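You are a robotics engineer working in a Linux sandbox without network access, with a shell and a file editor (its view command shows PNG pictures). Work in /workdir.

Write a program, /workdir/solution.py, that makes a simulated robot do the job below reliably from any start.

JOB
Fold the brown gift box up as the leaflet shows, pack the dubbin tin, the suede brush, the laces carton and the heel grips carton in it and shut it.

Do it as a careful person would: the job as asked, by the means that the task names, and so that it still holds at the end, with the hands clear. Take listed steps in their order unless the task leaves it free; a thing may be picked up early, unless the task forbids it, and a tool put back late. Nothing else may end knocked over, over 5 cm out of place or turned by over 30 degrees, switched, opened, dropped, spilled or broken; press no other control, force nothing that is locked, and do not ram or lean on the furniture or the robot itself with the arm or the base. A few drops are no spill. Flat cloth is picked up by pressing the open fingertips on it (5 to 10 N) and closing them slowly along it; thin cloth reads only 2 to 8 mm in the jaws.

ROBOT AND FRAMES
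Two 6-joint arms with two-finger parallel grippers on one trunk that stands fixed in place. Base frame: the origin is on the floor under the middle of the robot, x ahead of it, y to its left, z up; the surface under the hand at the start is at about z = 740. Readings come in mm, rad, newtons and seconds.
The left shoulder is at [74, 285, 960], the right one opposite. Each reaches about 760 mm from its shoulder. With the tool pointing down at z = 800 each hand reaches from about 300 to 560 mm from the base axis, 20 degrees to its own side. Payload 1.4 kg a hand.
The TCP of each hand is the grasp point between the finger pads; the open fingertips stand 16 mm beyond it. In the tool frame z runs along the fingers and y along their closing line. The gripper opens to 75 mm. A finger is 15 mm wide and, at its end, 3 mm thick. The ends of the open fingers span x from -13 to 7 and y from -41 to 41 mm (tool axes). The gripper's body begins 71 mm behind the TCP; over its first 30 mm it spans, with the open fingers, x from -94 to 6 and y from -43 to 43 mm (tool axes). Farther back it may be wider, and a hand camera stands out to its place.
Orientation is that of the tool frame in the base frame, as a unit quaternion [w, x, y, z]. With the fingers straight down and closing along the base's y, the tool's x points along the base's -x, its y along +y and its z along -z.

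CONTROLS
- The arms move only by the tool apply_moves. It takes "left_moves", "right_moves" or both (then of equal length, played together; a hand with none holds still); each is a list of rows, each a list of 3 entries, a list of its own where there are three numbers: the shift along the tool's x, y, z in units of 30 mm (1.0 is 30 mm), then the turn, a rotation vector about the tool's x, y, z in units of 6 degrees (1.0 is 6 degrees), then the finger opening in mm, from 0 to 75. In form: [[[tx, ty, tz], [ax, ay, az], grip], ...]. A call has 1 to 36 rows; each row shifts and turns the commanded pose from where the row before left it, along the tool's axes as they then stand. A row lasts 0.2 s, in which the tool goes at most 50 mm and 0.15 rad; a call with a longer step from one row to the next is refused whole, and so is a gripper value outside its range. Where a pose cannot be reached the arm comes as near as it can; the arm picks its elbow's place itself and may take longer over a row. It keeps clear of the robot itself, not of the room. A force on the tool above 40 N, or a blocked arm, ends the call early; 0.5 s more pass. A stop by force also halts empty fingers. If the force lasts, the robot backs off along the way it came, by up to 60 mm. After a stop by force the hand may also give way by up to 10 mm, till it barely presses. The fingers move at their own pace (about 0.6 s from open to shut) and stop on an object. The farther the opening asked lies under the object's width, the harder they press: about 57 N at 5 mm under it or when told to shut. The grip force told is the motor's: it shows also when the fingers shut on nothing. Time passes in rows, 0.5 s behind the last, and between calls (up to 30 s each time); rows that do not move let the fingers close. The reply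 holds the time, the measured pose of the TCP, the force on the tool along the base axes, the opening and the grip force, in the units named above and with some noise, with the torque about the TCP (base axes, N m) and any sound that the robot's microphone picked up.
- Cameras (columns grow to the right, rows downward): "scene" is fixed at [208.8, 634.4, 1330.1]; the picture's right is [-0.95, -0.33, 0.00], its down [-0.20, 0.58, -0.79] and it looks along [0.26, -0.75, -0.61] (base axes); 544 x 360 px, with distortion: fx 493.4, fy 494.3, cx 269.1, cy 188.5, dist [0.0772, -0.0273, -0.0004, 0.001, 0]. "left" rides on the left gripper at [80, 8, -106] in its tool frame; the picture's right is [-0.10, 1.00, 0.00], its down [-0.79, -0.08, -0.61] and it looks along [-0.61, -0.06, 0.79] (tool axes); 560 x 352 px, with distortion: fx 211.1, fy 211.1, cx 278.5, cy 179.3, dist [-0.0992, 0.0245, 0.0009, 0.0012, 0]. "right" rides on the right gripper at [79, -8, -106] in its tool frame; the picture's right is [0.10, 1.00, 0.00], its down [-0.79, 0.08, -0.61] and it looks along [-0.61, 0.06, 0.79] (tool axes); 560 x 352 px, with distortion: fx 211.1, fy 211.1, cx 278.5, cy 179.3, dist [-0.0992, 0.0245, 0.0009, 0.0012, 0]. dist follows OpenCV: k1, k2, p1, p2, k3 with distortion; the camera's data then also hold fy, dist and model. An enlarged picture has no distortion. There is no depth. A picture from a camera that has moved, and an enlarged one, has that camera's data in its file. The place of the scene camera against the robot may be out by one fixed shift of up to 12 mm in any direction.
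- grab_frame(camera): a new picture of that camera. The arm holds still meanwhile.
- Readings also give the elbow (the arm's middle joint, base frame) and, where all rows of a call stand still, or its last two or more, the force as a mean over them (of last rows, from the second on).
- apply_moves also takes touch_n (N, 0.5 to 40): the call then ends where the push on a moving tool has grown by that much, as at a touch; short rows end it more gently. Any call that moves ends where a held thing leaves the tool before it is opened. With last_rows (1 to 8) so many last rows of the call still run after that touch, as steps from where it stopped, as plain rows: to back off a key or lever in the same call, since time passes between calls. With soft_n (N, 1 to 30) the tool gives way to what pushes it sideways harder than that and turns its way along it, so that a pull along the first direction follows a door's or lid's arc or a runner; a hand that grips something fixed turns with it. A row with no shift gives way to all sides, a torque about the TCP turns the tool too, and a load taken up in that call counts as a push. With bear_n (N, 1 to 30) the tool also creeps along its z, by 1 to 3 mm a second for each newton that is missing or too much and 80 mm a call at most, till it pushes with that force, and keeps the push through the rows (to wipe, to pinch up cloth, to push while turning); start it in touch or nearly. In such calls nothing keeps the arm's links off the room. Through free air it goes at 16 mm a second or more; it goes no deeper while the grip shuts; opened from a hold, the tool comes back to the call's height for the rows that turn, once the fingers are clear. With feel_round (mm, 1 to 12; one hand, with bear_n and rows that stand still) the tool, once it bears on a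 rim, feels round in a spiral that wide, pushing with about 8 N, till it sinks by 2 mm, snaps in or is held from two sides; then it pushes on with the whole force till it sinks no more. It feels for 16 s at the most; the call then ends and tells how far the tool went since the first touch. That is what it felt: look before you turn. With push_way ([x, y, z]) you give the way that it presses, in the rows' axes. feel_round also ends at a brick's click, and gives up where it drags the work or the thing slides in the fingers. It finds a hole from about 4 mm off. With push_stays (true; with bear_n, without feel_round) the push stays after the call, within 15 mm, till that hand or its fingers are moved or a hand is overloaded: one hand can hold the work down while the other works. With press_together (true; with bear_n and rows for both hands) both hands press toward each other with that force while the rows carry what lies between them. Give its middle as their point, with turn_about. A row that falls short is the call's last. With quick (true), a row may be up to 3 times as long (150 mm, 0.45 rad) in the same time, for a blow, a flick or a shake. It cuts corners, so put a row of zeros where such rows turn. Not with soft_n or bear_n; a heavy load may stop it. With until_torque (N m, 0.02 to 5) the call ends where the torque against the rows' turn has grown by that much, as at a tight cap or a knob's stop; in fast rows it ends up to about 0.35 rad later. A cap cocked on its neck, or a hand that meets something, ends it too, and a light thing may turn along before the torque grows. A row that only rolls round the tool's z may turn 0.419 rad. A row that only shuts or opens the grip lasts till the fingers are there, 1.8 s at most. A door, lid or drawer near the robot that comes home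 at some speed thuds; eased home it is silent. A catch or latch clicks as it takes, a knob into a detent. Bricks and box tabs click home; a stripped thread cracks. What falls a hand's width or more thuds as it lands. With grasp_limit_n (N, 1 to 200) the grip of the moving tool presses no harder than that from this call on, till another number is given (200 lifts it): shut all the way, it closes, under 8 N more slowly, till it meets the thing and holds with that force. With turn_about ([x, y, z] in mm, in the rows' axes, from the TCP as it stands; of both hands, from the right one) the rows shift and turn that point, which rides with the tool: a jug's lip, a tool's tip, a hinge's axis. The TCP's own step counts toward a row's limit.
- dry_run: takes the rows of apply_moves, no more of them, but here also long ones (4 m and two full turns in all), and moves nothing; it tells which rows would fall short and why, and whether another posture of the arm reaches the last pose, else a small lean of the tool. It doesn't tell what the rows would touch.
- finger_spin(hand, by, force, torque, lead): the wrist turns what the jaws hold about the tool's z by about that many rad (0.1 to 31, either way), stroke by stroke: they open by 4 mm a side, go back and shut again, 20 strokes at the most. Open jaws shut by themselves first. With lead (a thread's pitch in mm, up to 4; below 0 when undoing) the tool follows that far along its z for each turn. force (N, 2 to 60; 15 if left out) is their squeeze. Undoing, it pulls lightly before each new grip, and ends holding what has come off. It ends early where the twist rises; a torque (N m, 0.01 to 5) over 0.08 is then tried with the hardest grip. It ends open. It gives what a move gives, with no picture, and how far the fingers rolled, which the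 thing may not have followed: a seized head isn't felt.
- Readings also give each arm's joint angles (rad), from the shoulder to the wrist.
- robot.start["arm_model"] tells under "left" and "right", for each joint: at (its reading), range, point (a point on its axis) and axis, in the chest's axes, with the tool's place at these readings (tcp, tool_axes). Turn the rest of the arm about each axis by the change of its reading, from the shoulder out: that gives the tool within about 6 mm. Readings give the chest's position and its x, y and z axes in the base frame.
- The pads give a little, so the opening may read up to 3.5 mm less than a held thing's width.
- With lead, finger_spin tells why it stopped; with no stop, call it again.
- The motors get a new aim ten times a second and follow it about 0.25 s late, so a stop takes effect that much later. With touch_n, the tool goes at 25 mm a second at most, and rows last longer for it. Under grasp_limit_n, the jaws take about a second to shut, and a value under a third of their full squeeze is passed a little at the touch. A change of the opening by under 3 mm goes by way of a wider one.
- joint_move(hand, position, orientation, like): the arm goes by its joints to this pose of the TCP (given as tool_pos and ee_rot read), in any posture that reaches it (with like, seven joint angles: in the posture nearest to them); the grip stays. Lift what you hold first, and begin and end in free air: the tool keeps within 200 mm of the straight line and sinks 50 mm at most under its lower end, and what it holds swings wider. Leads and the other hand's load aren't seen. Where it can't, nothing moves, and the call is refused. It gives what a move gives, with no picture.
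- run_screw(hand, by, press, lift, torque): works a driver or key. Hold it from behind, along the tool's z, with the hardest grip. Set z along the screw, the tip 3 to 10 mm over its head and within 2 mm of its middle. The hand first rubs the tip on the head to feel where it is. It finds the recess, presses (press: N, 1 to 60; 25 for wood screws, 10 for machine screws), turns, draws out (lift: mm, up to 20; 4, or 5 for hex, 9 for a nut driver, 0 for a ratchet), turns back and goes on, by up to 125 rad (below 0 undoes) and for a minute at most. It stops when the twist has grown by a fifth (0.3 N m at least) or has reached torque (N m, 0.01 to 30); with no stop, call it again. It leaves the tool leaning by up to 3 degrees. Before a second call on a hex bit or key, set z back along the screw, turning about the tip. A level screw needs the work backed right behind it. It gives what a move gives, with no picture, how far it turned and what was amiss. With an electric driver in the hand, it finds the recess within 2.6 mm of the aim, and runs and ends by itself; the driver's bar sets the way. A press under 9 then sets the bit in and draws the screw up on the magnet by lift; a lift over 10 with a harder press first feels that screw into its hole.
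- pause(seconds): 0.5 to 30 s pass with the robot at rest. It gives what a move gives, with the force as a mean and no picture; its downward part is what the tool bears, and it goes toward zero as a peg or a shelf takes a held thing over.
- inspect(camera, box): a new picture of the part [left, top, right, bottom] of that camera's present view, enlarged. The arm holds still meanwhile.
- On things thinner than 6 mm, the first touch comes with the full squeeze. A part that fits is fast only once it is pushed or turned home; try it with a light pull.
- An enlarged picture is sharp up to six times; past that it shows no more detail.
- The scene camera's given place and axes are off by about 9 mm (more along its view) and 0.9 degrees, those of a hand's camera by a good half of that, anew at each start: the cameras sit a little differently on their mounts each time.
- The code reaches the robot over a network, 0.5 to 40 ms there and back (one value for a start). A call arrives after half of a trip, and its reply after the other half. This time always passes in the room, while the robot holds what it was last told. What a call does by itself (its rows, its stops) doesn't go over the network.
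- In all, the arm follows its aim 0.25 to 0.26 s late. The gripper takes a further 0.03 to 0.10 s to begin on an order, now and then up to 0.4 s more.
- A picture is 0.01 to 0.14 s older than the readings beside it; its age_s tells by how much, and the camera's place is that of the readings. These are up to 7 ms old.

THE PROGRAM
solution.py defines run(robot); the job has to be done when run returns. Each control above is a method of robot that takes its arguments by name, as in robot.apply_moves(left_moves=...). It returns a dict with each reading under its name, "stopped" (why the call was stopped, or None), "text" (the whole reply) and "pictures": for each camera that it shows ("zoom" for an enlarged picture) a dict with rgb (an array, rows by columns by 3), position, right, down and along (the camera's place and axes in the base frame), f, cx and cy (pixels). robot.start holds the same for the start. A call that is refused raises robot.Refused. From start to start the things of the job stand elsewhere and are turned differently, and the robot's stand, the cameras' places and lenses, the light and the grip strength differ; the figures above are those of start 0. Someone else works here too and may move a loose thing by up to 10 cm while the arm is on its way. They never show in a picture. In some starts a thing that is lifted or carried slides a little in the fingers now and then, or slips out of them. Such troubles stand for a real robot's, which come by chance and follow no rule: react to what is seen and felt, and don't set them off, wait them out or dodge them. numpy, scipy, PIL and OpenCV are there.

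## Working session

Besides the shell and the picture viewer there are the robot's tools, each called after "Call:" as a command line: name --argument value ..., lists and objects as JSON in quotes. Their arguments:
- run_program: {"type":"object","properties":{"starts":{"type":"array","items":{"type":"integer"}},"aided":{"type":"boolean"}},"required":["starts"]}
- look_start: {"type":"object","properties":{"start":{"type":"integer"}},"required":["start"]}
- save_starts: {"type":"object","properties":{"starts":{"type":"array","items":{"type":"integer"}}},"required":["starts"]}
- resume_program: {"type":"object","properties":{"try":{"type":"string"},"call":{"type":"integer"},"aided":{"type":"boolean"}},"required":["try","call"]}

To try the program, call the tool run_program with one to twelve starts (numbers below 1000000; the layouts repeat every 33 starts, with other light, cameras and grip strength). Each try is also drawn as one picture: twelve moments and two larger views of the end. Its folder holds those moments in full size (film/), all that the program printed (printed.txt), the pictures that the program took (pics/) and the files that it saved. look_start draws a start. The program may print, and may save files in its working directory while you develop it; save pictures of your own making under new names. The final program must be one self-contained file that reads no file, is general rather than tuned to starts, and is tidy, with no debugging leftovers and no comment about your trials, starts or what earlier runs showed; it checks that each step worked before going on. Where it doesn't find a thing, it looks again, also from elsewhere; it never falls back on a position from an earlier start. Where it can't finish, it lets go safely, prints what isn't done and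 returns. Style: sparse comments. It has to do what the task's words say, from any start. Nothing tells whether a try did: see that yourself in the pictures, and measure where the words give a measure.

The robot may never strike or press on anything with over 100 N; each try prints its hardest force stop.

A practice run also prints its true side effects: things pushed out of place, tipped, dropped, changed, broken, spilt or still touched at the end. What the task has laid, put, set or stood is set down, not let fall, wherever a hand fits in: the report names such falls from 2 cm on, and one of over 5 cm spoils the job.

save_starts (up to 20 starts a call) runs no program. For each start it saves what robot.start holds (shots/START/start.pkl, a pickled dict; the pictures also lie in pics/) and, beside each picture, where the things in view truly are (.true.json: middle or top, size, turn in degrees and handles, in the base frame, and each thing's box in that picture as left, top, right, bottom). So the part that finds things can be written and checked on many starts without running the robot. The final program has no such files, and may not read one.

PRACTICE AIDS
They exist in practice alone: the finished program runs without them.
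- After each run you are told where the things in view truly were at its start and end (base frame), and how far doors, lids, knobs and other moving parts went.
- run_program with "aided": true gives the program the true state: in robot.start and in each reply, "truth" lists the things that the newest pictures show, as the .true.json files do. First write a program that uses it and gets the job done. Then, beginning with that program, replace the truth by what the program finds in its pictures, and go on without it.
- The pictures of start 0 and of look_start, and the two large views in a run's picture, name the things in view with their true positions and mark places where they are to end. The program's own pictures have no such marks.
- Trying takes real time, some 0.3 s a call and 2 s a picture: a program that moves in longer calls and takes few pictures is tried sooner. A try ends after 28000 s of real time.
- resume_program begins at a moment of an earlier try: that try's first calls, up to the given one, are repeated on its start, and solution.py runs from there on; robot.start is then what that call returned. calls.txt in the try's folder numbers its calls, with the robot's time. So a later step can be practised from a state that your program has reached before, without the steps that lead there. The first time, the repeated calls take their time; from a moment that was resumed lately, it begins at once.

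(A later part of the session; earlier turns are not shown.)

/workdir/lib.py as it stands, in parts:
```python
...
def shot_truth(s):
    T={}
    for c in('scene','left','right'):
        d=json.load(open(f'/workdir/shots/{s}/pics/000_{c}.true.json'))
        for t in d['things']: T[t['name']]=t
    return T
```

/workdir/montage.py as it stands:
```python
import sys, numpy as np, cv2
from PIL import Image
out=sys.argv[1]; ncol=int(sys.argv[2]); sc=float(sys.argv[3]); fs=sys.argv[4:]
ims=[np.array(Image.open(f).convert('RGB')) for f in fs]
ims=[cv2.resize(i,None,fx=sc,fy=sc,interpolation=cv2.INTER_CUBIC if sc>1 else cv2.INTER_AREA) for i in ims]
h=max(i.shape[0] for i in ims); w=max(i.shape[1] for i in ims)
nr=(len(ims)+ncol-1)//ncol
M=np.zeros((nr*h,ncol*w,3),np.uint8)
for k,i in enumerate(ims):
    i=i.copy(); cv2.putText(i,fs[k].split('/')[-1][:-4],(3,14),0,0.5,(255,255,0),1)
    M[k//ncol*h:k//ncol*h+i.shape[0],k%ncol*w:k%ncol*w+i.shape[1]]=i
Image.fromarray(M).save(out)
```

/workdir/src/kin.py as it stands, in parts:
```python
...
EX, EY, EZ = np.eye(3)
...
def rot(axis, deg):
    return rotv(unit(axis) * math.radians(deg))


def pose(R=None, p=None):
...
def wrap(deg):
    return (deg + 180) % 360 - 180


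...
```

```bash
cd /workdir && cat src/fit.py src/world.py tmp/head.py tmp/e.py
```

```text
# ---------------------------------------------------------------- fitting the card to pictures

def in_polygon(pts, poly):
    x, y = pts[..., 0, None], pts[..., 1, None]
    a, b = poly, np.roll(poly, -1, 0)
    cross = (a[:, 1] > y) != (b[:, 1] > y)
    at = a[:, 0] + (y - a[:, 1]) * (b[:, 0] - a[:, 0]) / np.where(a[:, 1] == b[:, 1], 1, b[:, 1] - a[:, 1])
    return (cross & (x < at)).sum(-1) % 2 == 1


NAMES = list(PANELS)
OUTLINES = [np.array(PANELS[n][3], float) for n in NAMES]


def card_marks(step=9.0):
    """Points along the cuts and creases: place, outward direction, panel, and the crease's panel or -1."""
    marks = []
    for k, outline in [*enumerate(OUTLINES), *((0, np.array(s)) for s in SLOTS)]:
        hole = len(outline) == 4 and k == 0 and abs(outline[0, 0]) < 60
        for a, b in zip(outline, np.roll(outline, -1, 0)):
            length = np.linalg.norm(b - a)
            if length < 7:
                continue
            out = vec(b[1] - a[1], a[0] - b[0]) / length
            if in_polygon((a + b) / 2 + 0.3 * out, outline) != hole:
                out = -out
            n = max(1, round((length - 3) / step))
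            for t in (np.arange(n) + 0.5) / n:
                p = a + (b - a) * (1.5 + t * (length - 3)) / length
                beyond = [j for j, o in enumerate(OUTLINES) if j != k and in_polygon(p + 0.5 * out, o)]
                if not beyond:
                    marks.append((*p, *out, k, -1))
                elif PANELS[NAMES[beyond[0]]][0] == NAMES[k]:
                    marks.append((*p, *out, k, beyond[0]))
    return np.array(marks)


MARKS = card_marks()


def all_panel_poses(angles):
    out = {}
    for name, (parent, point, axis, _) in PANELS.items():
        out[name] = np.eye(4) if parent is None else out[parent] @ about(
            (*point, CARD / 2), (*axis, 0), angles.get(name, 0.0))
    return np.array([out[n] for n in NAMES])


def finger_mask(view, tool, width):
    """Where the hand's own fingers and body stand in its picture."""
    mask = np.zeros(view.rgb.shape[:2], np.uint8)
    parts = [[(x, y, z) for x in (8, -95) for y in (-50, 50) for z in (-68, -80)]]
    for s in (1, -1):
        parts.append([(x, s * (width / 2 + y), z) for z, xs, ys in (
            (18, (-8, 7), (-2, 5)), (-25, (-45, 8), (-2, 14)), (-72, (-95, 8), (-2, 28))) for x in xs for y in ys])
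    for part in parts:
        px = view.pixels(move_pts(tool, part))
        cv2.fillConvexPoly(mask, cv2.convexHull(np.clip(px, -5e3, 5e3).astype(np.int32)), 1)
    return cv2.dilate(mask, np.ones((5, 5), np.uint8))


class Sight:
    """The marks of the card as one picture should show them, and how well it shows them at each sideways shift."""

    SUB = 2

    def __init__(self, view, camera, angles, reach, panels=None):
        frames = all_panel_poses(angles)
        eye = camera[:3, 3]
        m = MARKS if panels is None else MARKS[np.isin(MARKS[:, 4], [NAMES.index(n) for n in panels])]
        k, child = m[:, 4].astype(int), m[:, 5].astype(int)
        local_eye = np.einsum("nji,nj->ni", frames[:, :3, :3], eye - frames[:, :3, 3])
        to_eye = local_eye[k] - np.c_[m[:, :2], np.full(len(m), CARD / 2)]
        facing = (to_eye[:, :2] * m[:, 2:4]).sum(1) / np.linalg.norm(to_eye, axis=1)
        crease = child >= 0
        face = (facing > 0.12) & ~crease
        height = np.where(face, CARD / 2, np.where(to_eye[:, 2] > 0, CARD, 0))
        local = np.c_[m[:, :2], height, np.ones(len(m))]
        P = np.einsum("nij,nj->ni", frames[k], local)[:, :3]
        bent = np.array([abs(angles.get(n, 0.0)) for n in NAMES])[child]
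        keep = ~crease | ((bent < 30) & (to_eye[:, 2] > 0.15 * np.linalg.norm(to_eye, axis=1)))
        for j, F in enumerate(frames):
            q, e = (P - F[:3, 3]) @ F[:3, :3], local_eye[j]
            with np.errstate(divide="ignore", invalid="ignore"):
                t = (CARD / 2 - q[:, 2]) / (e[2] - q[:, 2])
            hit = (t > 0) & (t < 1) & (k != j) & (abs(q[:, 2] - CARD / 2) > 2)
            if hit.any():
                keep[hit] &= ~in_polygon((q[hit] + t[hit, None] * (e - q[hit]))[:, :2], OUTLINES[j])

        def shifted(d):
            return view.pixels(P + np.einsum("nij,nj->ni", frames[k][:, :3, :3], d), camera) - px

        px = view.pixels(P, camera)
        along = shifted(np.c_[-m[:, 3], m[:, 2], 0 * k] * 0.1) * 10
        scale = np.linalg.norm(along, axis=1) + 1e-9
        normal = along[:, ::-1] * (1, -1) / scale[:, None]
        wide = abs((shifted(np.where(crease[:, None], np.c_[m[:, 2:4], 0 * k] * 4.5, EZ * CARD)) * normal).sum(1))
        keep &= view.inside(px, 4) & ((P - eye) @ camera[:3, 2] > 25) & (scale > 0.12)
        keep &= (~crease | (wide > 1.0))
        if view.mask is not None:
            at = np.clip(px, 0, view.size - 1).astype(int)
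            keep &= view.mask[at[:, 1], at[:, 0]] == 0
        self.view, self.reach = view, reach
        self.k, self.local, self.px, self.normal = k[keep], local[keep], px[keep], normal[keep]
        self.crease, self.face = crease[keep], face[keep]
        self.score = self.scores(along[keep], wide[keep]) if keep.any() else np.zeros((0, 2 * reach * self.SUB + 1))

    def scores(self, along, wide):
        view, sub, pad = self.view, self.SUB, 14
        s = np.arange(-(self.reach + pad) * sub, (self.reach + pad) * sub + 1) / sub
        length = np.clip(4 * np.linalg.norm(along, axis=1), 3, 9)
        t = np.linspace(-1, 1, 7)[None, :, None] * (along * (length / np.linalg.norm(along, axis=1))[:, None])[:, None]
        grid = (self.px[:, None, None] + t[:, :, None] + s[:, None] * self.normal[:, None, None]).astype(np.float32)
        grid = grid.reshape(-1, len(s), 2)
        strip = cv2.remap(view.tones(), grid, None, cv2.INTER_LINEAR, borderValue=(0, 0, 0, 1))
        strip = strip.reshape(len(self.px), 7, len(s), 4).mean(1)
        total = np.cumsum(strip, 1)
        rows, mid = np.arange(len(strip))[:, None], np.arange(pad * sub, len(s) - pad * sub)[None]

        def mean(lo, hi):
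            lo, hi = (np.round(np.broadcast_to(x, len(strip)) * sub).astype(int)[:, None] for x in (lo, hi))
            return (total[rows, mid + hi] - total[rows, mid + lo - 1]) / (hi - lo + 1)[..., None]

        half = np.clip(wide / 2, 0.5, 7)
        core = np.maximum(half - 0.5, 0.5) * np.where(self.crease, 0.7, 1)
        near, far = half + 0.8, half + np.where(self.crease, 1.8 + 0.7 * half, 2.3)
        middle, left, right = mean(-core, core), mean(-far, -near), mean(near, far)
        dl, dr = left[..., 0] - middle[..., 0], right[..., 0] - middle[..., 0]
        dark = np.maximum(0.75 * np.minimum(dl, dr) + 0.25 * np.minimum(np.maximum(dl, dr), 3 * np.minimum(dl, dr)), 0)
        a, b = mean(-2, -0.5), mean(0.5, 2)
        slope = (mean(3, 5) - mean(0.5, 2.5) + mean(-2.5, -0.5) - mean(-5, -3)) / 2
        jump = np.linalg.norm((b - a - slope)[..., :3] * (1, 1.5, 1.5), axis=-1)
        level = np.where(self.crease, 0.03, np.where(self.face, np.clip(0.04 * wide, 0.04, 0.2), 0.05))[:, None]
        r = np.where((self.crease | self.face)[:, None], dark, jump) / level
        score = r * r / (1 + r * r) * (0.8 + 0.2 * r / np.maximum(ndimage.maximum_filter1d(r, 13, 1), 1e-6)) ** 3
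        return (score * (np.maximum(left[..., 3], right[..., 3]) < 0.05)).astype(np.float32)

    def shifts(self, camera, angles):
        P = np.einsum("nij,nj->ni", all_panel_poses(angles)[self.k], self.local)[:, :3]
        return ((self.view.pixels(P, camera) - self.px) * self.normal).sum(1)


def climb(score, J, prior_at, x, widths):
    """Moves x (in units of its prior spread) so that the shifts J x sit on peaks of the score rows."""
    s = (np.arange(score.shape[1]) - score.shape[1] // 2) / Sight.SUB
    for width in widths:
        for _ in range(3):
            w = score * np.exp(-0.5 * ((s - (J @ x)[:, None]) / width) ** 2)
            mass = w.sum(1) + 1e-9
            target = w @ s / mass
            weight = np.minimum(mass / (Sight.SUB * min(width, 1.5) * 1.5), 1) ** 2 / (0.5 + width) ** 2
            H = (J.T * weight) @ J + np.eye(len(x))
            x = np.linalg.solve(H, (J.T * weight) @ target + prior_at)
    return x, H


def score_at(score, shifts):
    at = np.clip(np.round(shifts * Sight.SUB).astype(int) + score.shape[1] // 2, 0, score.shape[1] - 1)
    return score[np.arange(len(score)), at]


class Fit:
    """Finds the parameters for which scene(x) = (camera poses in the box frame, folds) matches the pictures."""

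    def __init__(self, views, scene, spread, panels=None, tries=6000):
        spread = np.array(spread, float)
        rng = np.random.default_rng(0)
        x = np.zeros(len(spread))
        for stage, reach in enumerate((None, 8, 5)):
            cameras, angles = scene(x * spread)
            if reach is None:
                probe = [Sight(v, c, angles, 1, panels) for v, c in zip(views, cameras)]
                swing = np.linalg.norm(self.slopes(probe, scene, x, spread), axis=1)
                reach = int(np.clip(2.8 * np.percentile(swing, 80), 6, 45)) if len(swing) else 6
            sights = [Sight(v, c, angles, reach, panels) for v, c in zip(views, cameras)]
            score = np.concatenate([s.score for s in sights])
            J = self.slopes(sights, scene, x, spread)
            if len(score) < 4:
                self.x, self.H, self.count, self.quality, self.sights = x * spread, np.eye(len(x)), 0, 0.0, []
                self.sigma = spread
                return
            score -= 0.7 * score.mean(1, keepdims=True)
            peaks = np.maximum(score, 0)
            if stage == 0:
                step = self.search(score, peaks, J, rng, tries, reach)
            else:
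                step, H = climb(peaks, J, -x, np.zeros(len(x)), (2.5, 1.5, 1) if stage == 1 else (1.2, 0.8))
            x = x + step
        self.x, self.H, self.sights = x * spread, H, sights
        self.sigma = np.sqrt(np.diag(np.linalg.inv(H))) * spread
        self.hits = score_at(ndimage.maximum_filter1d(peaks, 3, 1), J @ step)
        self.k = np.concatenate([s.k for s in sights])
        self.count, self.quality = len(self.hits), float(self.hits.mean())

    @staticmethod
    def slopes(sights, scene, x, spread):
        columns = []
        for d in np.eye(len(x)) * 0.02:
            cameras, angles = scene((x + d) * spread)
            columns.append(np.concatenate([s.shifts(c, angles) for s, c in zip(sights, cameras)]) / 0.02)
        return np.array(columns).T

    @staticmethod
    def search(score, peaks, J, rng, tries, reach):
        n = J.shape[1]
        X, value = rng.normal(size=(tries, n)) * 1.1, None
        for blur, noise in ((reach / 9, 0.35), (reach / 14, 0.18), (reach / 22, 0.08), (reach / 30, 0)):
            soft = ndimage.gaussian_filter1d(score, max(blur, 0.7) * Sight.SUB, axis=1) * max(blur / 1.2, 1)
            value = score_at(soft, X @ J.T).sum(1) - 0.25 * (X * X).sum(1)
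            X = X[np.argsort(-value)[:60]]
            if noise:
                X = np.concatenate([X, np.repeat(X, tries // 120, 0) + noise * rng.normal(size=(tries // 120 * 60, n))])
        ends = [climb(peaks, J, np.zeros(n), x, (3, 2, 1.2))[0] for x in X[:48:6]]
        return max(ends, key=lambda x: score_at(score, J @ x).sum() - 0.25 * x @ x)


# Outline of a finger: (z, x) of the slanted edge of its inner face, (z, thickness) of its straight edge.
FINGER_SLANT = np.array([(-32, -38.9), (-24, -33.4), (-16, -28.2), (-8, -23.2), (0, -18), (6, -12.9), (10, -9.3),
                         (13, -6.7)])
FINGER_BACK = np.array([(-54, 24.2), (-46, 22.3), (-38, 19), (-30, 15.6), (-22, 12.3), (-14, 9), (-6, 6.8), (0, 5.7),
                        (6, 4.7), (10, 3.9)])


def camera_mount(view, mount, width):
    """The camera's true pose on the tool, from the outline of the fingers in its picture, and how well it fits."""
    marks = []
    for s in (1, -1):
        marks += [((x, s * width / 2, z), (d, 0, 1), -EX)
                  for (z, x), d in zip(FINGER_SLANT, np.gradient(*FINGER_SLANT.T[::-1]))]
        marks += [((6, s * (width / 2 + y), z), (0, s * d, 1), s * EY)
                  for (z, y), d in zip(FINGER_BACK, np.gradient(*FINGER_BACK.T[::-1]))]
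        marks.append(((6, s * (width / 2 + 1.3), 16), EY, EX))
    P, along, outward = np.array(marks).transpose(1, 0, 2)

    def camera(x):
        return mount @ pose(rotv(np.radians(x[:3] * 0.5)), x[3:] * (4, 4, 7))

    x = np.zeros(6)
    for reach in (40, 6):
        px = view.pixels(P, camera(x))
        t = view.pixels(P + 0.1 * along, camera(x)) - px
        t /= np.linalg.norm(t, axis=1)[:, None]
        n = t[:, ::-1] * (1, -1)
        n *= np.sign(((view.pixels(P + 0.1 * outward, camera(x)) - px) * n).sum(1))[:, None]
        s = np.arange(-2 * reach - 4, 2 * reach + 5) / 2
        grid = px[:, None, None] + vec(-1.2, 0, 1.2)[:, None, None] * t[:, None, None] + s[:, None] * n[:, None, None]
        strip = cv2.remap(view.tones(), grid.reshape(-1, len(s), 2).astype(np.float32), None, cv2.INTER_LINEAR)
        strip = strip.reshape(len(P), 3, len(s), 4).mean(1)
        light = np.exp(strip[..., 0])
        warm = light * (0.5 + strip[..., 1] + strip[..., 2])
        r = np.maximum(2 * (warm[:, 6:-2] - warm[:, 2:-6]) / (light[:, 8:] + light[:, :-8]), 0)
        score = r / (r + 0.3) * (r / np.maximum(ndimage.maximum_filter1d(r, 9, 1), 1e-6)) ** 4
        J = np.array([((view.pixels(P, camera(x + d)) - px) * n).sum(1) / 0.02 for d in np.eye(6) * 0.02]).T
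        score, J = np.tile(score, (5, 1)), np.tile(J, (5, 1))
        if reach > 6:
            step = Fit.search(score - 0.7 * score.mean(1, keepdims=True), 2 * score, J, np.random.default_rng(0), 6000,
                              reach)
        else:
            step = climb(2 * score, J, -x, np.zeros(6), (2, 1.2, 0.8))[0]
        x = x + step
    return camera(x), float(score_at(score, J @ step).mean())


# ---------------------------------------------------------------- what is known of the arms and the box

FOLDS = NAMES[1:]
JOINT_DOUBT = vec(1.2, 1.5, 2.0, 3.0, 2.5, 2.5)  # degrees, fixed for a start
PLAY_DOUBT = vec(0.35, 0.25, 0.3, 0.8, 0.7, 0.9)  # degrees, changes as a joint moves


class World:
    """A Kalman filter over the joints' errors, the box's place and its folds."""

    def __init__(self, rig, place, doubt):
        self.rig = rig
        self.mean = np.r_[np.zeros(24), place, np.zeros(len(FOLDS))]
        self.cov = np.diag(np.r_[JOINT_DOUBT, PLAY_DOUBT, JOINT_DOUBT, PLAY_DOUBT, doubt, np.zeros(len(FOLDS))] ** 2)

    @property
    def box(self):
        return self.box_at(self.mean[24:27])

    @staticmethod
    def box_at(place):
        return pose(rot(EZ, place[2]), (place[0], place[1], TABLE))

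    @property
    def angles(self):
        return dict(zip(FOLDS, self.mean[27:]))

    def loosen(self, shift, turn):
        self.cov[24:27, 24:27] += np.diag(vec(shift, shift, turn) ** 2)

    def expect(self, name, angle, doubt=0.0):
        k = 27 + FOLDS.index(name)
        self.mean[k], self.cov[k], self.cov[:, k] = angle, 0, 0
        self.cov[k, k] = doubt ** 2

    def age(self, hand):
        arm, k = self.rig.arm[hand], 6 + 12 * HANDS.index(hand)
        keep = np.ones(len(self.mean))
        keep[k:k + 6] = 0.97 * np.exp(-np.degrees(arm.travel) / 12)
        arm.travel = np.zeros(6)
        self.mean *= keep
        self.cov *= np.outer(keep, keep)
        self.cov[k:k + 6, k:k + 6] += np.diag(PLAY_DOUBT ** 2 * (1 - keep[k:k + 6] ** 2))

    def picture(self, hand):
        arm = self.rig.arm[hand]
        reply = self.rig.robot.grab_frame(camera=hand)
        view = View(reply["pictures"][hand])
        if arm.mount is None:
            arm.mount, quality = camera_mount(view, inv(arm.read) @ view.T, arm.width)
            print("mount", hand, arm.mount[:3, 3], quality)
        view.mask = finger_mask(view, view.T @ inv(arm.mount), arm.width)
        self.reply = reply
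        return view

    def look(self, hand, panels=None, least=0.33):
        arm, k = self.rig.arm[hand], 12 * HANDS.index(hand)
        view = self.picture(hand)
        self.age(hand)
        free = [j for j in range(27, len(self.mean)) if self.cov[j, j] > 0.01]
        pick = np.eye(len(self.mean))
        A = np.r_[pick[k:k + 6] + pick[k + 6:k + 12], pick[24:27], pick[free]]
        S = A @ self.cov @ A.T
        L, known = np.linalg.cholesky(S), self.angles

        def scene(z):
            y = A @ self.mean + L @ z
            camera = arm_frames(hand, arm.q + np.radians(y[:6]))[-1] @ arm.mount
            return [inv(self.box_at(y[6:9])) @ camera], {**known, **{FOLDS[j - 27]: a for j, a in zip(free, y[9:])}}

        fit = Fit([view], scene, np.full(len(S), 1.3), panels)
        self.fit, self.view, self.seen = fit, view, scene(fit.x)
        if fit.count < 25 or fit.quality < least:
            return False
        left = np.linalg.inv(np.eye(len(S)) + 0.5 * (fit.H - np.eye(len(S))) / 1.3 ** 2)
        gain = self.cov @ A.T @ np.linalg.inv(S)
        self.mean += gain @ L @ fit.x
        self.cov -= gain @ (S - L @ left @ L.T) @ gain.T
        for i, h in enumerate(HANDS):
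            self.rig.arm[h].set_offset(np.radians(self.mean[12 * i:12 * i + 6] + self.mean[12 * i + 6:12 * i + 12]))
        return True
import sys; sys.path.insert(0,'/workdir')
from dev import *
def run(robot):
    robot=Logged(robot); rig=Rig(robot)
    robot.extra=lambda:{h:(a.aim.copy(),a.goal.T.copy(),a.q_goal.copy(),a.way.copy()) for h,a in rig.arm.items()}
    try: exp(robot,rig)
    except Trouble as e: print('TROUBLE',e)
    finally: robot.save()
def tool(R,p,at=(0,0,TIP)):
    return pose(R,np.array(p,float)-R@np.array(at,float))
def show(W,h,tag='',cam=None,box=None,look=False):
    rig=W.rig; a=rig.arm[h]
    if look:
        ok=W.look(h); r=W.reply; tag+=f' look {ok} q={W.fit.quality:.2f} n={W.fit.count}'
    else: r=rig.robot.inspect(camera=cam or h,box=list(box)) if box else rig.robot.grab_frame(camera=cam or h)
    T=inv(W.box)@a.true(); G=inv(W.box)@a.goal.T
    print(rig.robot.n,tag,'at',move_pts(T,a.goal.at),'err',move_pts(T,a.goal.at)-move_pts(G,a.goal.at),np.degrees(logr(T[:3,:3]@G[:3,:3].T)),'F',a.force@W.box[:3,:3],'w',a.width,rig.last[h+'_grip_force'],tsum(r))
def start_world(robot,rig):
    B=true_box(robot.start['truth'],pose,rot,EZ)
    W=World(rig,(B[0,3],B[1,3],heading(B[:3,0])),(2,2,1))
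    def S(R,p,g,F=(0,0,0),at=(0,0,TIP)): return Step(W.box@tool(R,p,at),g,W.box[:3,:3]@np.array(F,float),at)
    return W,S
def exp(robot,rig):
    v=View(robot.start['pictures']['scene']); print(v.T)
    rig.go('left',Step(pose(rot(EZ,60)@DOWN,(150,560,980)),75))
    for R in (DOWN,rot(EZ,90)@DOWN,rot(EX,70)@DOWN,rot(EZ,-60)@rot(EX,60)@DOWN):
        T=pose(R,(400,-150,860))
        try: rig.go('right',Step(T,75))
        except Trouble as e: print(e); continue
        c=v.pixels(move_pts(T,(-20,0,-110))); robot.inspect(camera='scene',box=[int(c[0]-130),int(c[1]-86),int(c[0]+130),int(c[1]+86)])
    robot.grab_frame(camera='scene')
```

```bash
cd /workdir && cat dev.py lib.py pm.py tmp/q.py last.sh py; ls runs tmp; ls runs/019_start0 runs/019_start0/*/ | head -60; ls start0 start0/pics
```

```text
"""Development harness: logs every call."""
import pickle, atexit, time
import numpy as np
np.set_printoptions(precision=1,suppress=True,linewidth=170)
class Logged:
    def __init__(s,robot):
        s.r=robot; s.start=robot.start; s.Refused=robot.Refused; s.log=[('start',{},robot.start,None)]; s.extra=None; s.n=0
    def __getattr__(s,name):
        f=getattr(s.r,name)
        def call(**kw):
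            s.n+=1
            r=f(**kw)
            s.log.append((name,kw,r,s.extra() if s.extra else None)); return r
        return call
    def save(s): pickle.dump(s.log,open('log.pkl','wb'))
def true_box(truth,pose,rot,EZ):
    b=[t for t in truth if t['name']=='brown gift box']
    if not b: return None
    b=b[0]
    return pose(rot(EZ,b['yaw']+90),(b['centre'][0],b['centre'][1],740))
SHORT={'left side':'Ls','right side':'Rs','left front ear':'Lfe','right front ear':'Rfe','left back ear':'Lbe','right back ear':'Rbe','front wall':'fw','wall top':'wt','inner wall':'iw','back wall':'bw','lid':'lid','lid flap':'flap','left lid wing':'Lw','right lid wing':'Rw'}
def tsum(r):
    out=[]
    for t in r.get('truth') or []:
        n=t['name']
        if n=='brown gift box': out.append(f"box{[int(x) for x in t['centre']]}y{t['yaw']+90:.0f}t{t['tilt']}")
        elif n.startswith('brown') and 'now' in t and abs(t['now'])>0.5: out.append(f"{SHORT[n[15:]]}={t['now']:.0f}")
    return ' '.join(out)
import sys,pickle,time,glob,os,json; sys.path.insert(0,'/workdir')
for _f in open('/workdir/order.txt').read().split(): exec(compile(open(f'/workdir/src/{_f}.py').read(),_f,'exec'))
from dev import *
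from PIL import Image
def rdpose(r,h):
    w,x,y,z=r[h+'_ee_rot']; return pose(Rotation.from_quat([x,y,z,w]).as_matrix(),r[h+'_tool_pos'])
def draw(v,cam,angles,im=None,col=(0,255,255),sc=1):
    im=cv2.resize(v.rgb,None,fx=sc,fy=sc,interpolation=cv2.INTER_CUBIC) if im is None else im
    s=Sight(v,cam,angles,1)
    for p,f,c in zip(s.px,s.face,s.crease):
        cv2.circle(im,tuple((((p+.5)*sc-.5)*16).astype(int).tolist()),int(16*1.0),(255,0,0) if f else (0,0,255) if c else col,-1,cv2.LINE_AA,4)
    return im
def sheet(ims,ncol,fn='/workdir/tmp/m.png'):
    h=max(i.shape[0] for i in ims); w=max(i.shape[1] for i in ims); nr=(len(ims)+ncol-1)//ncol
    M=np.zeros((nr*h,ncol*w,3),np.uint8)
    for k,i in enumerate(ims): M[k//ncol*h:k//ncol*h+i.shape[0],k%ncol*w:k%ncol*w+i.shape[1]]=i
    Image.fromarray(M).save(fn)
def hand_views(L):
    last=None
    for i,(n,kw,r,C) in enumerate(L):
        if 'left_tool_pos' in r: last=r
        if n in('grab_frame','inspect') and kw['camera']!='scene':
            h=kw['camera']; v=View(list(r['pictures'].values())[0]); T=rdpose(last,h)
            v.mask=finger_mask(v,T,last[h+'_gripper_width'])
            yield i,h,v,T,last,r,C
def shot_truth(s):
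    T={}
    for c in('scene','left','right'):
        d=json.load(open(f'/workdir/shots/{s}/pics/000_{c}.true.json'))
        for t in d['things']: T[t['name']]=t
    return T
# pm.py run ncol scale calls... : montage of logged pictures by call number (a:b ranges allowed)
import sys,pickle,glob,os,numpy as np,cv2
from PIL import Image
run=sys.argv[1]
if run=='-': run=max(glob.glob('/workdir/runs/*'),key=os.path.getmtime)
else: run=sorted(glob.glob(f'/workdir/runs/{run}*'))[0]
L=pickle.load(open(run+'/log.pkl','rb')); ncol=int(sys.argv[2]); sc=float(sys.argv[3]); ks=[]
for a in sys.argv[4:] or [f'1:{len(L)}']:
    ks+=list(range(*map(int,a.split(':')))) if ':' in a else [int(a)]
ims=[]
for k in ks:
    if k<len(L):
      for n,p in (L[k][2].get('pictures') or {}).items():
        im=np.ascontiguousarray(p['rgb']); f=sc*560/im.shape[1]; im=cv2.resize(im,None,fx=f,fy=f,interpolation=cv2.INTER_AREA if f<1 else cv2.INTER_CUBIC)
        cv2.putText(im,f"{k} {L[k][1].get('camera','')}",(4,14),0,.5,(255,255,0),1,cv2.LINE_AA); ims.append(im)
h=max(i.shape[0] for i in ims); w=max(i.shape[1] for i in ims); M=np.zeros(((len(ims)+ncol-1)//ncol*h,ncol*w,3),np.uint8)
for k,i in enumerate(ims): M[k//ncol*h:k//ncol*h+i.shape[0],k%ncol*w:k%ncol*w+i.shape[1]]=i
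Image.fromarray(M).save('/workdir/tmp/m.png'); print(run,len(ims))
from lib import *
run=max(glob.glob('/workdir/runs/*'),key=os.path.getmtime)
L=pickle.load(open(run+'/log.pkl','rb'))
for k in map(int,sys.argv[1:]):
    print(k,L[k][0],{a:(len(b) if isinstance(b,list) else b) for a,b in L[k][1].items()}); print(L[k][2]['text'])
cd /workdir; d=$(ls -dt runs/* | head -1); echo $d; cat $d/printed.txt | cut -c1-250; python3 montage.py tmp/m.png ${1:-4} ${2:-0.7} $(ls $d/pics/*.png | grep -v /000_)
#!/bin/sh
cd /workdir; PYTHONPATH=$PYTHONPATH:/workdir exec python3 "$@"
runs:
003_start5
004_start7
005_start10
006_start4
006_start5
007_start4
008_start4
009_start4
010_start4
011_start4
012_start4
013_start4
014_start4
015_start4
016_start0
017_start0
018_start0
019_start0
020_start4

tmp:
all0.png
all1.png
all2.png
cal.pkl
e.py
f1.py
g.py
geo.py
head.py
id.py
id2.py
k2.py
kin0.py
kt.py
lay.py
m.png
ov.py
q.py
r.py
rect.png
rect.py
s0_left.png
s0_right.png
s0_scene.png
t1.py
t2.py
v1.py
v2.py
v3.py
runs/019_start0:
calls.txt
film
film.png
log.pkl
pics
printed.txt
solution.py

runs/019_start0/film/:
00_0s.png
01_11s.png
02_17s.png
03_38s.png
04_59s.png
05_66s.png
06_95s.png
07_104s.png
08_128s.png
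09_153s.png
10_178s.png
11_194s.png

runs/019_start0/pics/:
000_left.json
000_left.png
000_right.json
000_right.png
000_scene.json
000_scene.png
003_right.json
003_right.png
006_right.json
006_right.png
016_right.json
016_right.png
020_right.json
020_right.png
023_right.json
023_right.png
026_right.json
026_right.png
029_right.json
029_right.png
032_right.json
032_right.png
035_right.json
035_right.png
038_right.json
038_right.png
041_right.json
041_right.png
046_right.json
046_right.png
049_right.json
049_right.png
052_right.json
052_right.png
055_right.json
055_right.png
start0:
pics

start0/pics:
000_left.json
000_left.png
000_right.json
000_right.png
000_scene.json
000_scene.png
```

View /workdir/start0/pics/000_scene.png

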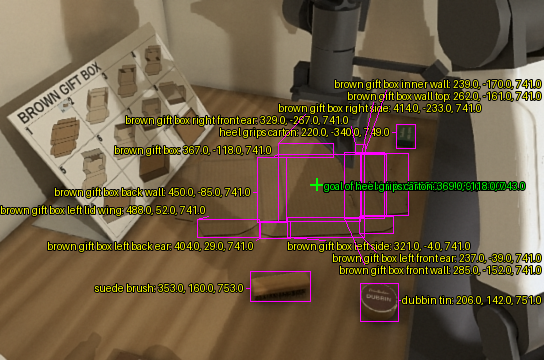

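```bash
cd /workdir && sed -n '/^def exp/,$p' runs/019_start0/solution.py; cat runs/019_start0/printed.txt | cut -c1-220; cat runs/019_start0/calls.txt | cut -c1-160 | head -30
```

```text
def exp(robot,rig):
    W,S=start_world(robot,rig)
    h='right'; N=('side',-1)
    rig.go('left',Step(pose(DOWN,(300,250,980)),75)); rig.go(h,S(DOWN,(0,-60,130),75))
    W.look(h)
    inner,press,squeeze=10,18,16
    w=41.1+inner+8; at=(0,w/2,TIP); y0=-101.5+inner
    R0=rot(EX,5)@DOWN
    rig.go(h,S(R0,(0,y0,25),w,at=at)); W.look(h)
    rig.go(h,S(R0,(0,y0,13),w,at=at),speed=8); rig.settle(h)
    rig.go(h,S(R0,(0,y0,1),w,(0,0,-3),at=at),S(R0,(0,y0,1),w,(0,0,-press),at=at),speed=3)
    rig.play(right=[S(R0,(0,y0,1),0,(0,0,-press),at=at)]*3,grasp_limit_n=squeeze)
    w=rig.arm[h].width; a0=w-41.1
    path=[]
    for th in range(0,69,4):
        c=vec(a0+41.1*math.cos(math.radians(th)),41.1*math.sin(math.radians(th)))
        path.append(S(rot(EX,-heading(c))@DOWN,(0,-101.5+a0,2),0,(0,0,-press),at=(0,np.linalg.norm(c)/2,TIP)))
    rig.play(right=path); show(W,h,'up')
    g=path[-1]; rig.play(right=[Step(g.T,75,(0,0,-3),g.at)]*3); rig.go(h,S(rot(EX,-20)@DOWN,(0,-110,70),75),S(rot(EX,20)@DOWN,(0,-125,60),45))
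    def P(th,g,d=5,F=(0,0,0)): 
        R=rot(EX,90-th); return S(R@DOWN,vec(0,-101.5,1.5)+R@vec(0,0,d),g,F)
    guess=35
    for th,hold in((90,0),(90,15),(120,0),(145,0),(145,25),(0,0)):
        W.loosen(4,2); W.expect(N,guess,10); show(W,h,'free',look=True); a=W.angles[N]; print('angle',a)
        robot.pause(seconds=10); a=tang(robot,'right side'); print('later',a)
        if not th or a<10: break
        b=max(a,55)
        rig.go(h,P(b,45,55),P(b,45,22),speed=12); rig.play(right=[P(b,0,22)]*2+[P(b,0,20)]*3,grasp_limit_n=40); show(W,h,'pinched')
        rig.go(h,P(th,0,20,(0,0,-2)),turn=4); show(W,h,f'fold {th}')
        if hold: robot.pause(seconds=hold)
        guess=th*.6; rig.go(h,P(max(guess,60),0,20),turn=4); rig.go(h,*[P(max(guess,60),45,22)]*3,P(max(guess,60),45,60))
mount right [  79.    -6.4 -101.1] 0.6532614231109619
13 up at [  10.8 -103.5    6.3] err [10.8 -3.   4.3] [-1.3 -1.3  1. ] F [ 0.8 -4.1 19.9] w 38.3 14.3 box[369, -124, 741]y22t0 Rs=71
16 free look True q=0.50 n=275 at [  11.3 -133.2   59.8] err [-3.2  0.5 -0.4] [0.2 0.4 0.6] F [-8.8  3.5  0.6] w 45.0 0.1 box[359, -115, 741]y20t0 Rs=33
angle 25.948511887289133
later 33.2
21 pinched at [   1.4 -105.    21.4] err [1.4 8.  3.5] [ 2.7  0.4 -2. ] F [-1.7 -0.5  5.2] w 2.3 35.5 box[357, -103, 742]y19t0 Rs=50
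23 fold 90 at [  4.  -93.7  27.7] err [4.  7.8 6.2] [ 2.2 -1.2 -1. ] F [4.9 0.4 4.3] w 2.3 34.7 box[356, -103, 741]y19t0 Rs=86
26 free look True q=0.48 n=259 at [   2. -140.   51.] err [ 0.4 -2.9 -1. ] [-0.6 -0.4  0.7] F [ 0.6  1.2 -2.5] w 45.5 0.2 box[353, -108, 741]y21t0 Rs=42
angle 37.8815559191961
later 41.6
31 pinched at [   0.5 -108.6   18.8] err [0.5 4.4 0.9] [ 1.7  0.2 -1.6] F [ 2.5 -2.8  4. ] w 2.3 34.1 box[353, -104, 742]y20t0 Rs=52
33 fold 90 at [  3.2 -98.2  24.2] err [3.2 3.3 2.7] [ 1.1 -1.3 -0.7] F [ 5.6 -1.3  3. ] w 2.3 34.6 box[352, -105, 742]y21t0 Rs=88
37 free look True q=0.48 n=247 at [   0.9 -134.8   50.2] err [ 0.1 -2.  -1.7] [-0.5 -0.5  0.6] F [-0.7 -0.2 -2.6] w 45.5 0.1 box[349, -107, 742]y22t0 Rs=51
angle 61.455246477769144
later 51.0
42 pinched at [   1.7 -109.1   16.9] err [ 1.7  3.8 -1. ] [ 0.8 -0.  -1.3] F [ 0.1 -1.2  4. ] w 2.3 35.1 box[350, -106, 741]y22t0 Rs=54
44 fold 120 at [  3.2 -88.   21.3] err [3.2 3.5 2.5] [ 0.7 -0.9 -0.5] F [-7.3 -1.7  5.6] w 2.3 34.5 box[349, -105, 742]y22t1 Rs=118 bw=1
47 free look True q=0.50 n=246 at [   3.5 -121.4   57.6] err [ 1.1  0.8 -1. ] [ 0.6 -0.6  0.9] F [-1.6  1.6 -3.1] w 44.8 0.0 box[344, -109, 742]y23t0 Rs=60
angle 70.73392220672834
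later 59.8
52 pinched at [   0.8 -109.4   17.7] err [ 0.8  2.2 -1.1] [ 0.7 -0.1 -1.5] F [-4.1  0.1  3.9] w 2.3 34.9 box[345, -108, 742]y23t0 Rs=58
54 fold 145 at [  3.7 -83.6  16.9] err [3.7 1.5 4. ] [ 0.7 -1.  -0.4] F [-6.8 -4.2  7.3] w 2.9 38.6 box[345, -107, 742]y23t0 Rs=141 Rbe=-5 Rfe=-5
57 free look True q=0.49 n=223 at [   3.9 -103.7   60.3] err [ 1.   2.4 -1.1] [ 0.7 -0.4  0.9] F [-0.9  1.1 -2.6] w 44.5 0.0 box[339, -109, 742]y24t0 Rs=73 Rbe=-1 Rfe=-1
angle 86.96372684280335
later 72.8
62 pinched at [   0.8 -103.6   18.8] err [ 0.8  3.8 -1.8] [ 0.7 -0.4 -1.2] F [ 2.2 -1.3  4.5] w 2.3 35.0 box[339, -107, 742]y23t0 Rs=71 Rbe=-1 Rfe=-1
64 fold 145 at [  3.3 -82.5  17.1] err [3.3 2.6 4.1] [ 0.7 -1.1 -0.4] F [-6.  -4.5  7. ] w 2.9 37.9 box[340, -106, 742]y23t0 Rs=141 Rbe=-6 Rfe=-5
68 free look True q=0.48 n=222 at [   4.1 -102.8   61.2] err [-0.1  2.7 -0.5] [ 0.8 -0.4  1.3] F [-0.3  0.9 -2.4] w 44.6 0.1 box[334, -110, 742]y25t0 Rs=86 Rbe=-6 Rfe=-6
angle 80.2329993876336
later 85.7
1 2.1 s apply_moves
2 3.9 s apply_moves
3 3.9 s grab_frame
4 5.7 s apply_moves
5 5.7 s grab_frame
6 6.7 s apply_moves
7 7.4 s apply_moves
8 8.3 s apply_moves
9 9.0 s apply_moves
10 11.1 s apply_moves
11 17.0 s apply_moves
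12 21.7 s apply_moves
13 21.7 s grab_frame
14 23.0 s apply_moves
15 26.9 s apply_moves
16 26.9 s grab_frame
17 37.6 s pause
18 37.6 s grab_frame
19 39.3 s apply_moves
20 42.2 s apply_moves
21 42.3 s grab_frame
22 44.6 s apply_moves
23 44.6 s grab_frame
24 46.8 s apply_moves
25 48.4 s apply_moves
26 48.4 s grab_frame
27 59.0 s pause
28 59.0 s grab_frame
29 60.5 s apply_moves
30 63.2 s apply_moves
```

View /workdir/runs/019_start0/film.png

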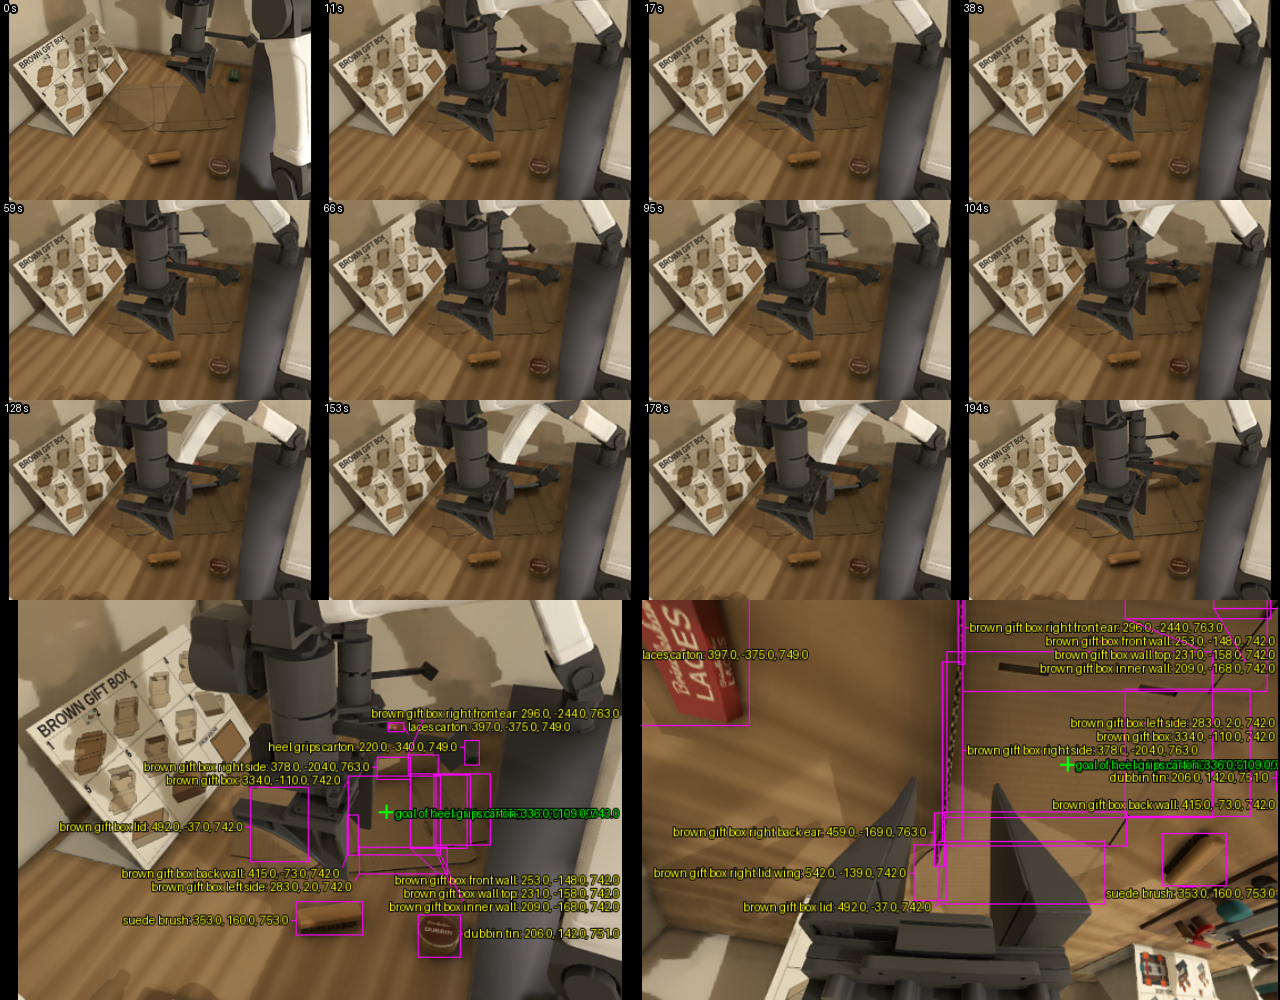

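```bash
cd /workdir && cat > tmp/lay2.py <<'EOF'
from lib import *
for s in range(33):
    T=shot_truth(s)
    b=T['brown gift box']
    B=pose(rot(EZ,b['yaw']+90),(b['centre'][0],b['centre'][1],740))
    o=f"{s:2d} box {b['centre'][0]:.0f},{b['centre'][1]:.0f} h{wrap(b['yaw']+90):.0f} |"
    for n in ('dubbin tin','suede brush','laces carton','heel grips carton'):
        if n in T:
            c=T[n]['centre']; o+=f" {n[:5]} {c[0]:.0f},{c[1]:.0f} y{T[n].get('yaw',0):.0f}"
        else: o+=f" {n[:5]} ??"
    print(o)
print(json.dumps(shot_truth(0),indent=0)[:200])
for k,v in shot_truth(0).items(): print(k,v)
EOF
./py tmp/lay2.py | cut -c1-330
```

```text
 0 box 367,-118 h22 | dubbi 206,142 y-173 suede 353,160 y-151 laces 397,-375 y-166 heel  220,-340 y-87
 1 box 412,-178 h-8 | dubbi 428,94 y-77 suede 614,142 y-20 laces 355,-383 y-26 heel  452,-408 y116
 2 box 529,11 h-170 | dubbi 568,205 y102 suede 381,218 y-1 laces 486,-385 y43 heel  382,-383 y-152
 3 box 437,-162 h22 | dubbi 456,93 y79 suede 573,135 y148 laces 389,-449 y77 heel  566,-340 y-28
 4 box 369,-44 h-1 | dubbi 432,230 y20 suede 327,188 y8 laces 494,-262 y38 heel  277,-295 y24
 5 box 339,-106 h-6 | dubbi 208,100 y80 suede 339,124 y-13 laces 310,-318 y-164 heel  412,-336 y19
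 6 box 420,-76 h21 | dubbi 352,140 y-108 suede 625,228 y65 laces 377,-354 y65 heel  508,-269 y80
 7 box 362,-134 h12 | dubbi 409,100 y60 suede 515,109 y62 laces 606,-323 y5 heel  359,-376 y-166
 8 box 491,-52 h-24 | dubbi 548,264 y-113 suede 343,126 y-96 laces 432,-267 y-87 heel  474,-380 y-24
 9 box 425,-47 h-10 | dubbi 694,100 y32 suede 387,214 y-109 laces 394,-270 y88 heel  484,-351 y-156
10 box 451,-93 h-17 | dubbi 588,233 y-174 suede 501,173 y59 laces 547,-423 y158 heel  504,-334 y-52
11 box 400,-72 h17 | dubbi 493,233 y-117 suede 508,144 y1 laces 632,-300 y87 heel  442,-303 y159
12 box 410,-38 h31 | dubbi 385,172 y171 suede 467,266 y-148 laces 476,-274 y-39 heel  566,-200 y104
13 box 352,-33 h-7 | dubbi 263,154 y-15 suede 250,269 y5 laces 269,-244 y-139 heel  205,-330 y94
14 box 464,-114 h162 | dubbi 354,204 y62 suede 554,106 y33 laces 398,-344 y-140 heel  279,-286 y-49
15 box 417,-44 h-30 | dubbi 388,156 y110 suede 322,272 y172 laces 299,-256 y114 heel  465,-339 y-133
16 box 356,-104 h-1 | dubbi 329,202 y-132 suede 516,87 y54 laces 403,-363 y-78 heel  571,-320 y142
17 box 391,-85 h14 | dubbi 293,154 y-166 suede 549,218 y53 laces 556,-293 y-59 heel  420,-397 y37
18 box 399,-87 h-11 | dubbi 331,136 y4 suede 526,160 y133 laces 379,-298 y-121 heel  569,-362 y-29
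19 box 490,-194 h85 | dubbi 630,124 y20 suede 402,135 y39 laces 365,-421 y116 heel  582,-402 y9
20 box 404,-113 h-32 | dubbi 344,178 y107 suede 541,108 y-56 laces 322,-391 y35 heel  430,-379 y-14
21 box 448,-123 h-7 | dubbi 490,139 y66 suede 633,100 y-175 laces 329,-390 y1 heel  416,-319 y92
22 box 427,-91 h-33 | dubbi 361,254 y-61 suede 498,216 y-41 laces 312,-352 y9 heel  508,-371 y-116
23 box 414,-37 h-1 | dubbi 404,183 y107 suede 505,241 y24 laces 370,-364 y-131 heel  551,-352 y39
24 box 438,-124 h3 | dubbi 520,150 y-102 suede 386,117 y-44 laces 367,-418 y51 heel  578,-310 y177
25 box 505,16 h177 | dubbi 329,230 y-77 suede 440,247 y95 laces 364,-201 y-66 heel  446,-261 y160
26 box 333,-115 h-139 | dubbi 196,86 y-36 suede 342,179 y11 laces 412,-417 y113 heel  548,-384 y53
27 box 445,-53 h21 | dubbi 315,156 y-27 suede 438,175 y70 laces 477,-244 y179 heel  516,-341 y-83
28 box 334,-35 h-4 | dubbi 380,232 y-138 suede 488,201 y70 laces 273,-274 y149 heel  516,-326 y12
29 box 465,-61 h40 | dubbi 602,204 y146 suede 406,162 y13 laces 696,-178 y58 heel  506,-279 y-134
30 box 374,-16 h-11 | dubbi 414,164 y20 suede 327,238 y-69 laces 480,-366 y-13 heel  410,-285 y-114
31 box 424,-169 h-31 | dubbi 429,171 y-45 suede 436,85 y176 laces 327,-486 y-23 heel  435,-456 y135
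32 box 447,-130 h13 | dubbi 362,111 y128 suede 521,172 y3 laces 552,-444 y-10 heel  334,-438 y42
{
"brown gift box": {
"name": "brown gift box",
"centre": [
367.0,
-118.0,
741.0
],
"size": [
203.0,
135.0,
3.0
],
"yaw": -68.0,
"tilt": 0,
"foot_top_z": [
740.0,
743.0
],
"box": [
302,
29,
441,
148
]
brown gift box {'name': 'brown gift box', 'centre': [367.0, -118.0, 741.0], 'size': [203.0, 135.0, 3.0], 'yaw': -68.0, 'tilt': 0, 'foot_top_z': [740.0, 743.0], 'box': [302, 29, 441, 148]}
dubbin tin {'name': 'dubbin tin', 'centre': [206.0, 142.0, 751.0], 'size': [54.0, 54.0, 22.0], 'yaw': -173.0, 'tilt': 0, 'foot_top_z': [740.0, 762.0], 'box': [572, -9, 582, 12]}
brown gift box inside {'name': 'brown gift box inside', 'top': [369.0, -118.0, 743.0], 'size': [176.0, 98.0], 'yaw': -68.0}
suede brush {'name': 'suede brush', 'centre': [353.0, 160.0, 753.0], 'size': [90.0, 28.0, 26.0], 'yaw': -151.0, 'tilt': 0, 'foot_top_z': [740.0, 766.0], 'box': [502, 78, 543, 130]}
laces carton {'name': 'laces carton', 'centre': [397.0, -375.0, 749.0], 'size': [75.0, 30.0, 18.0], 'yaw': -166.0, 'tilt': 0, 'foot_top_z': [740.0, 758.0], 'box': [199, 82, 235, 132]}
heel grips carton {'name': 'heel grips carton', 'centre': [220.0, -340.0, 749.0], 'size': [62.0, 36.0, 18.0], 'yaw': -87.0, 'tilt': 0, 'foot_top_z': [740.0, 758.0]}
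brown gift box left side {'name': 'brown gift box left side', 'centre': [321.0, -4.0, 741.0], 'moves': 'turns', 'axis': [0.93, 0.37, 0.0], 'pivot': [329.0, -24.0, 741.0], 'now': 0.0, 'shut_open': [90.0, 0.0], 'box': [423, 24, 469, 116]}
brown gift box left front ear {'name': 'brown gift box left front ear', 'centre': [237.0, -39.0, 741.0], 'handles': [[221.0, -55.0, 741.0]], 'moves': 'turns', 'axis': [-0.37, 0.93, 0.0], 'pivot': [262.0, -28.0, 741.0], 'now': -0.0, 'shut_open': [90.0, 0.0], 'box': [435, -3, 471, 38]}
brown gift box left back ear {'name': 'brown gift box left back ear', 'centre': [404.0, 29.0, 741.0], 'handles': [[424.0, 27.0, 741.0]], 'moves': 'turns', 'axis': [0.37, -0.93, 0.0], 'pivot': [381.0, 20.0, 741.0], 'now': 0.0, 'shut_open': [90.0, 0.0], 'box': [425, 108, 451, 137]}
brown gift box right front ear {'name': 'brown gift box right front ear', 'centre': [329.0, -267.0, 741.0], 'handles': [[308.0, -270.0, 741.0]], 'moves': 'turns', 'axis': [-0.37, 0.93, 0.0], 'pivot': [354.0, -257.0, 741.0], 'now': -0.0, 'shut_open': [90.0, 0.0], 'box': [271, 42, 302, 87]}
brown gift box right side {'name': 'brown gift box right side', 'centre': [414.0, -233.0, 741.0], 'moves': 'turns', 'axis': [-0.93, -0.37, 0.0], 'pivot': [405.0, -212.0, 741.0], 'now': 0.0, 'shut_open': [90.0, 0.0], 'box': [278, 78, 320, 151]}
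brown gift box front wall {'name': 'brown gift box front wall', 'centre': [285.0, -152.0, 741.0], 'moves': 'turns', 'axis': [-0.37, 0.93, 0.0], 'pivot': [305.0, -144.0, 741.0], 'now': -0.0, 'shut_open': [90.0, 0.0], 'box': [294, -8, 445, 82]}
brown gift box wall top {'name': 'brown gift box wall top', 'centre': [262.0, -161.0, 741.0], 'moves': 'turns', 'axis': [-0.37, 0.93, 0.0], 'pivot': [265.0, -160.0, 741.0], 'now': -0.0, 'shut_open': [90.0, 0.0], 'box': [296, -8, 441, 53]}
brown gift box inner wall {'name': 'brown gift box inner wall', 'centre': [239.0, -170.0, 741.0], 'handles': [[227.0, -175.0, 741.0]], 'moves': 'turns', 'axis': [-0.37, 0.93, 0.0], 'pivot': [259.0, -162.0, 741.0], 'now': 0.0, 'shut_open': [90.0, 0.0], 'box': [290, -8, 430, 48]}
brown gift box left lid wing {'name': 'brown gift box left lid wing', 'centre': [488.0, 52.0, 741.0], 'handles': [[493.0, 66.0, 741.0]], 'moves': 'turns', 'axis': [0.93, 0.37, 0.0], 'pivot': [492.0, 37.0, 741.0], 'now': 0.0, 'shut_open': [90.0, 0.0], 'box': [417, 137, 437, 179]}
brown gift box back wall {'name': 'brown gift box back wall', 'centre': [450.0, -85.0, 741.0], 'moves': 'turns', 'axis': [0.37, -0.93, 0.0], 'pivot': [430.0, -93.0, 741.0], 'now': -0.0, 'shut_open': [90.0, 0.0], 'box': [321, 113, 428, 164]}
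```

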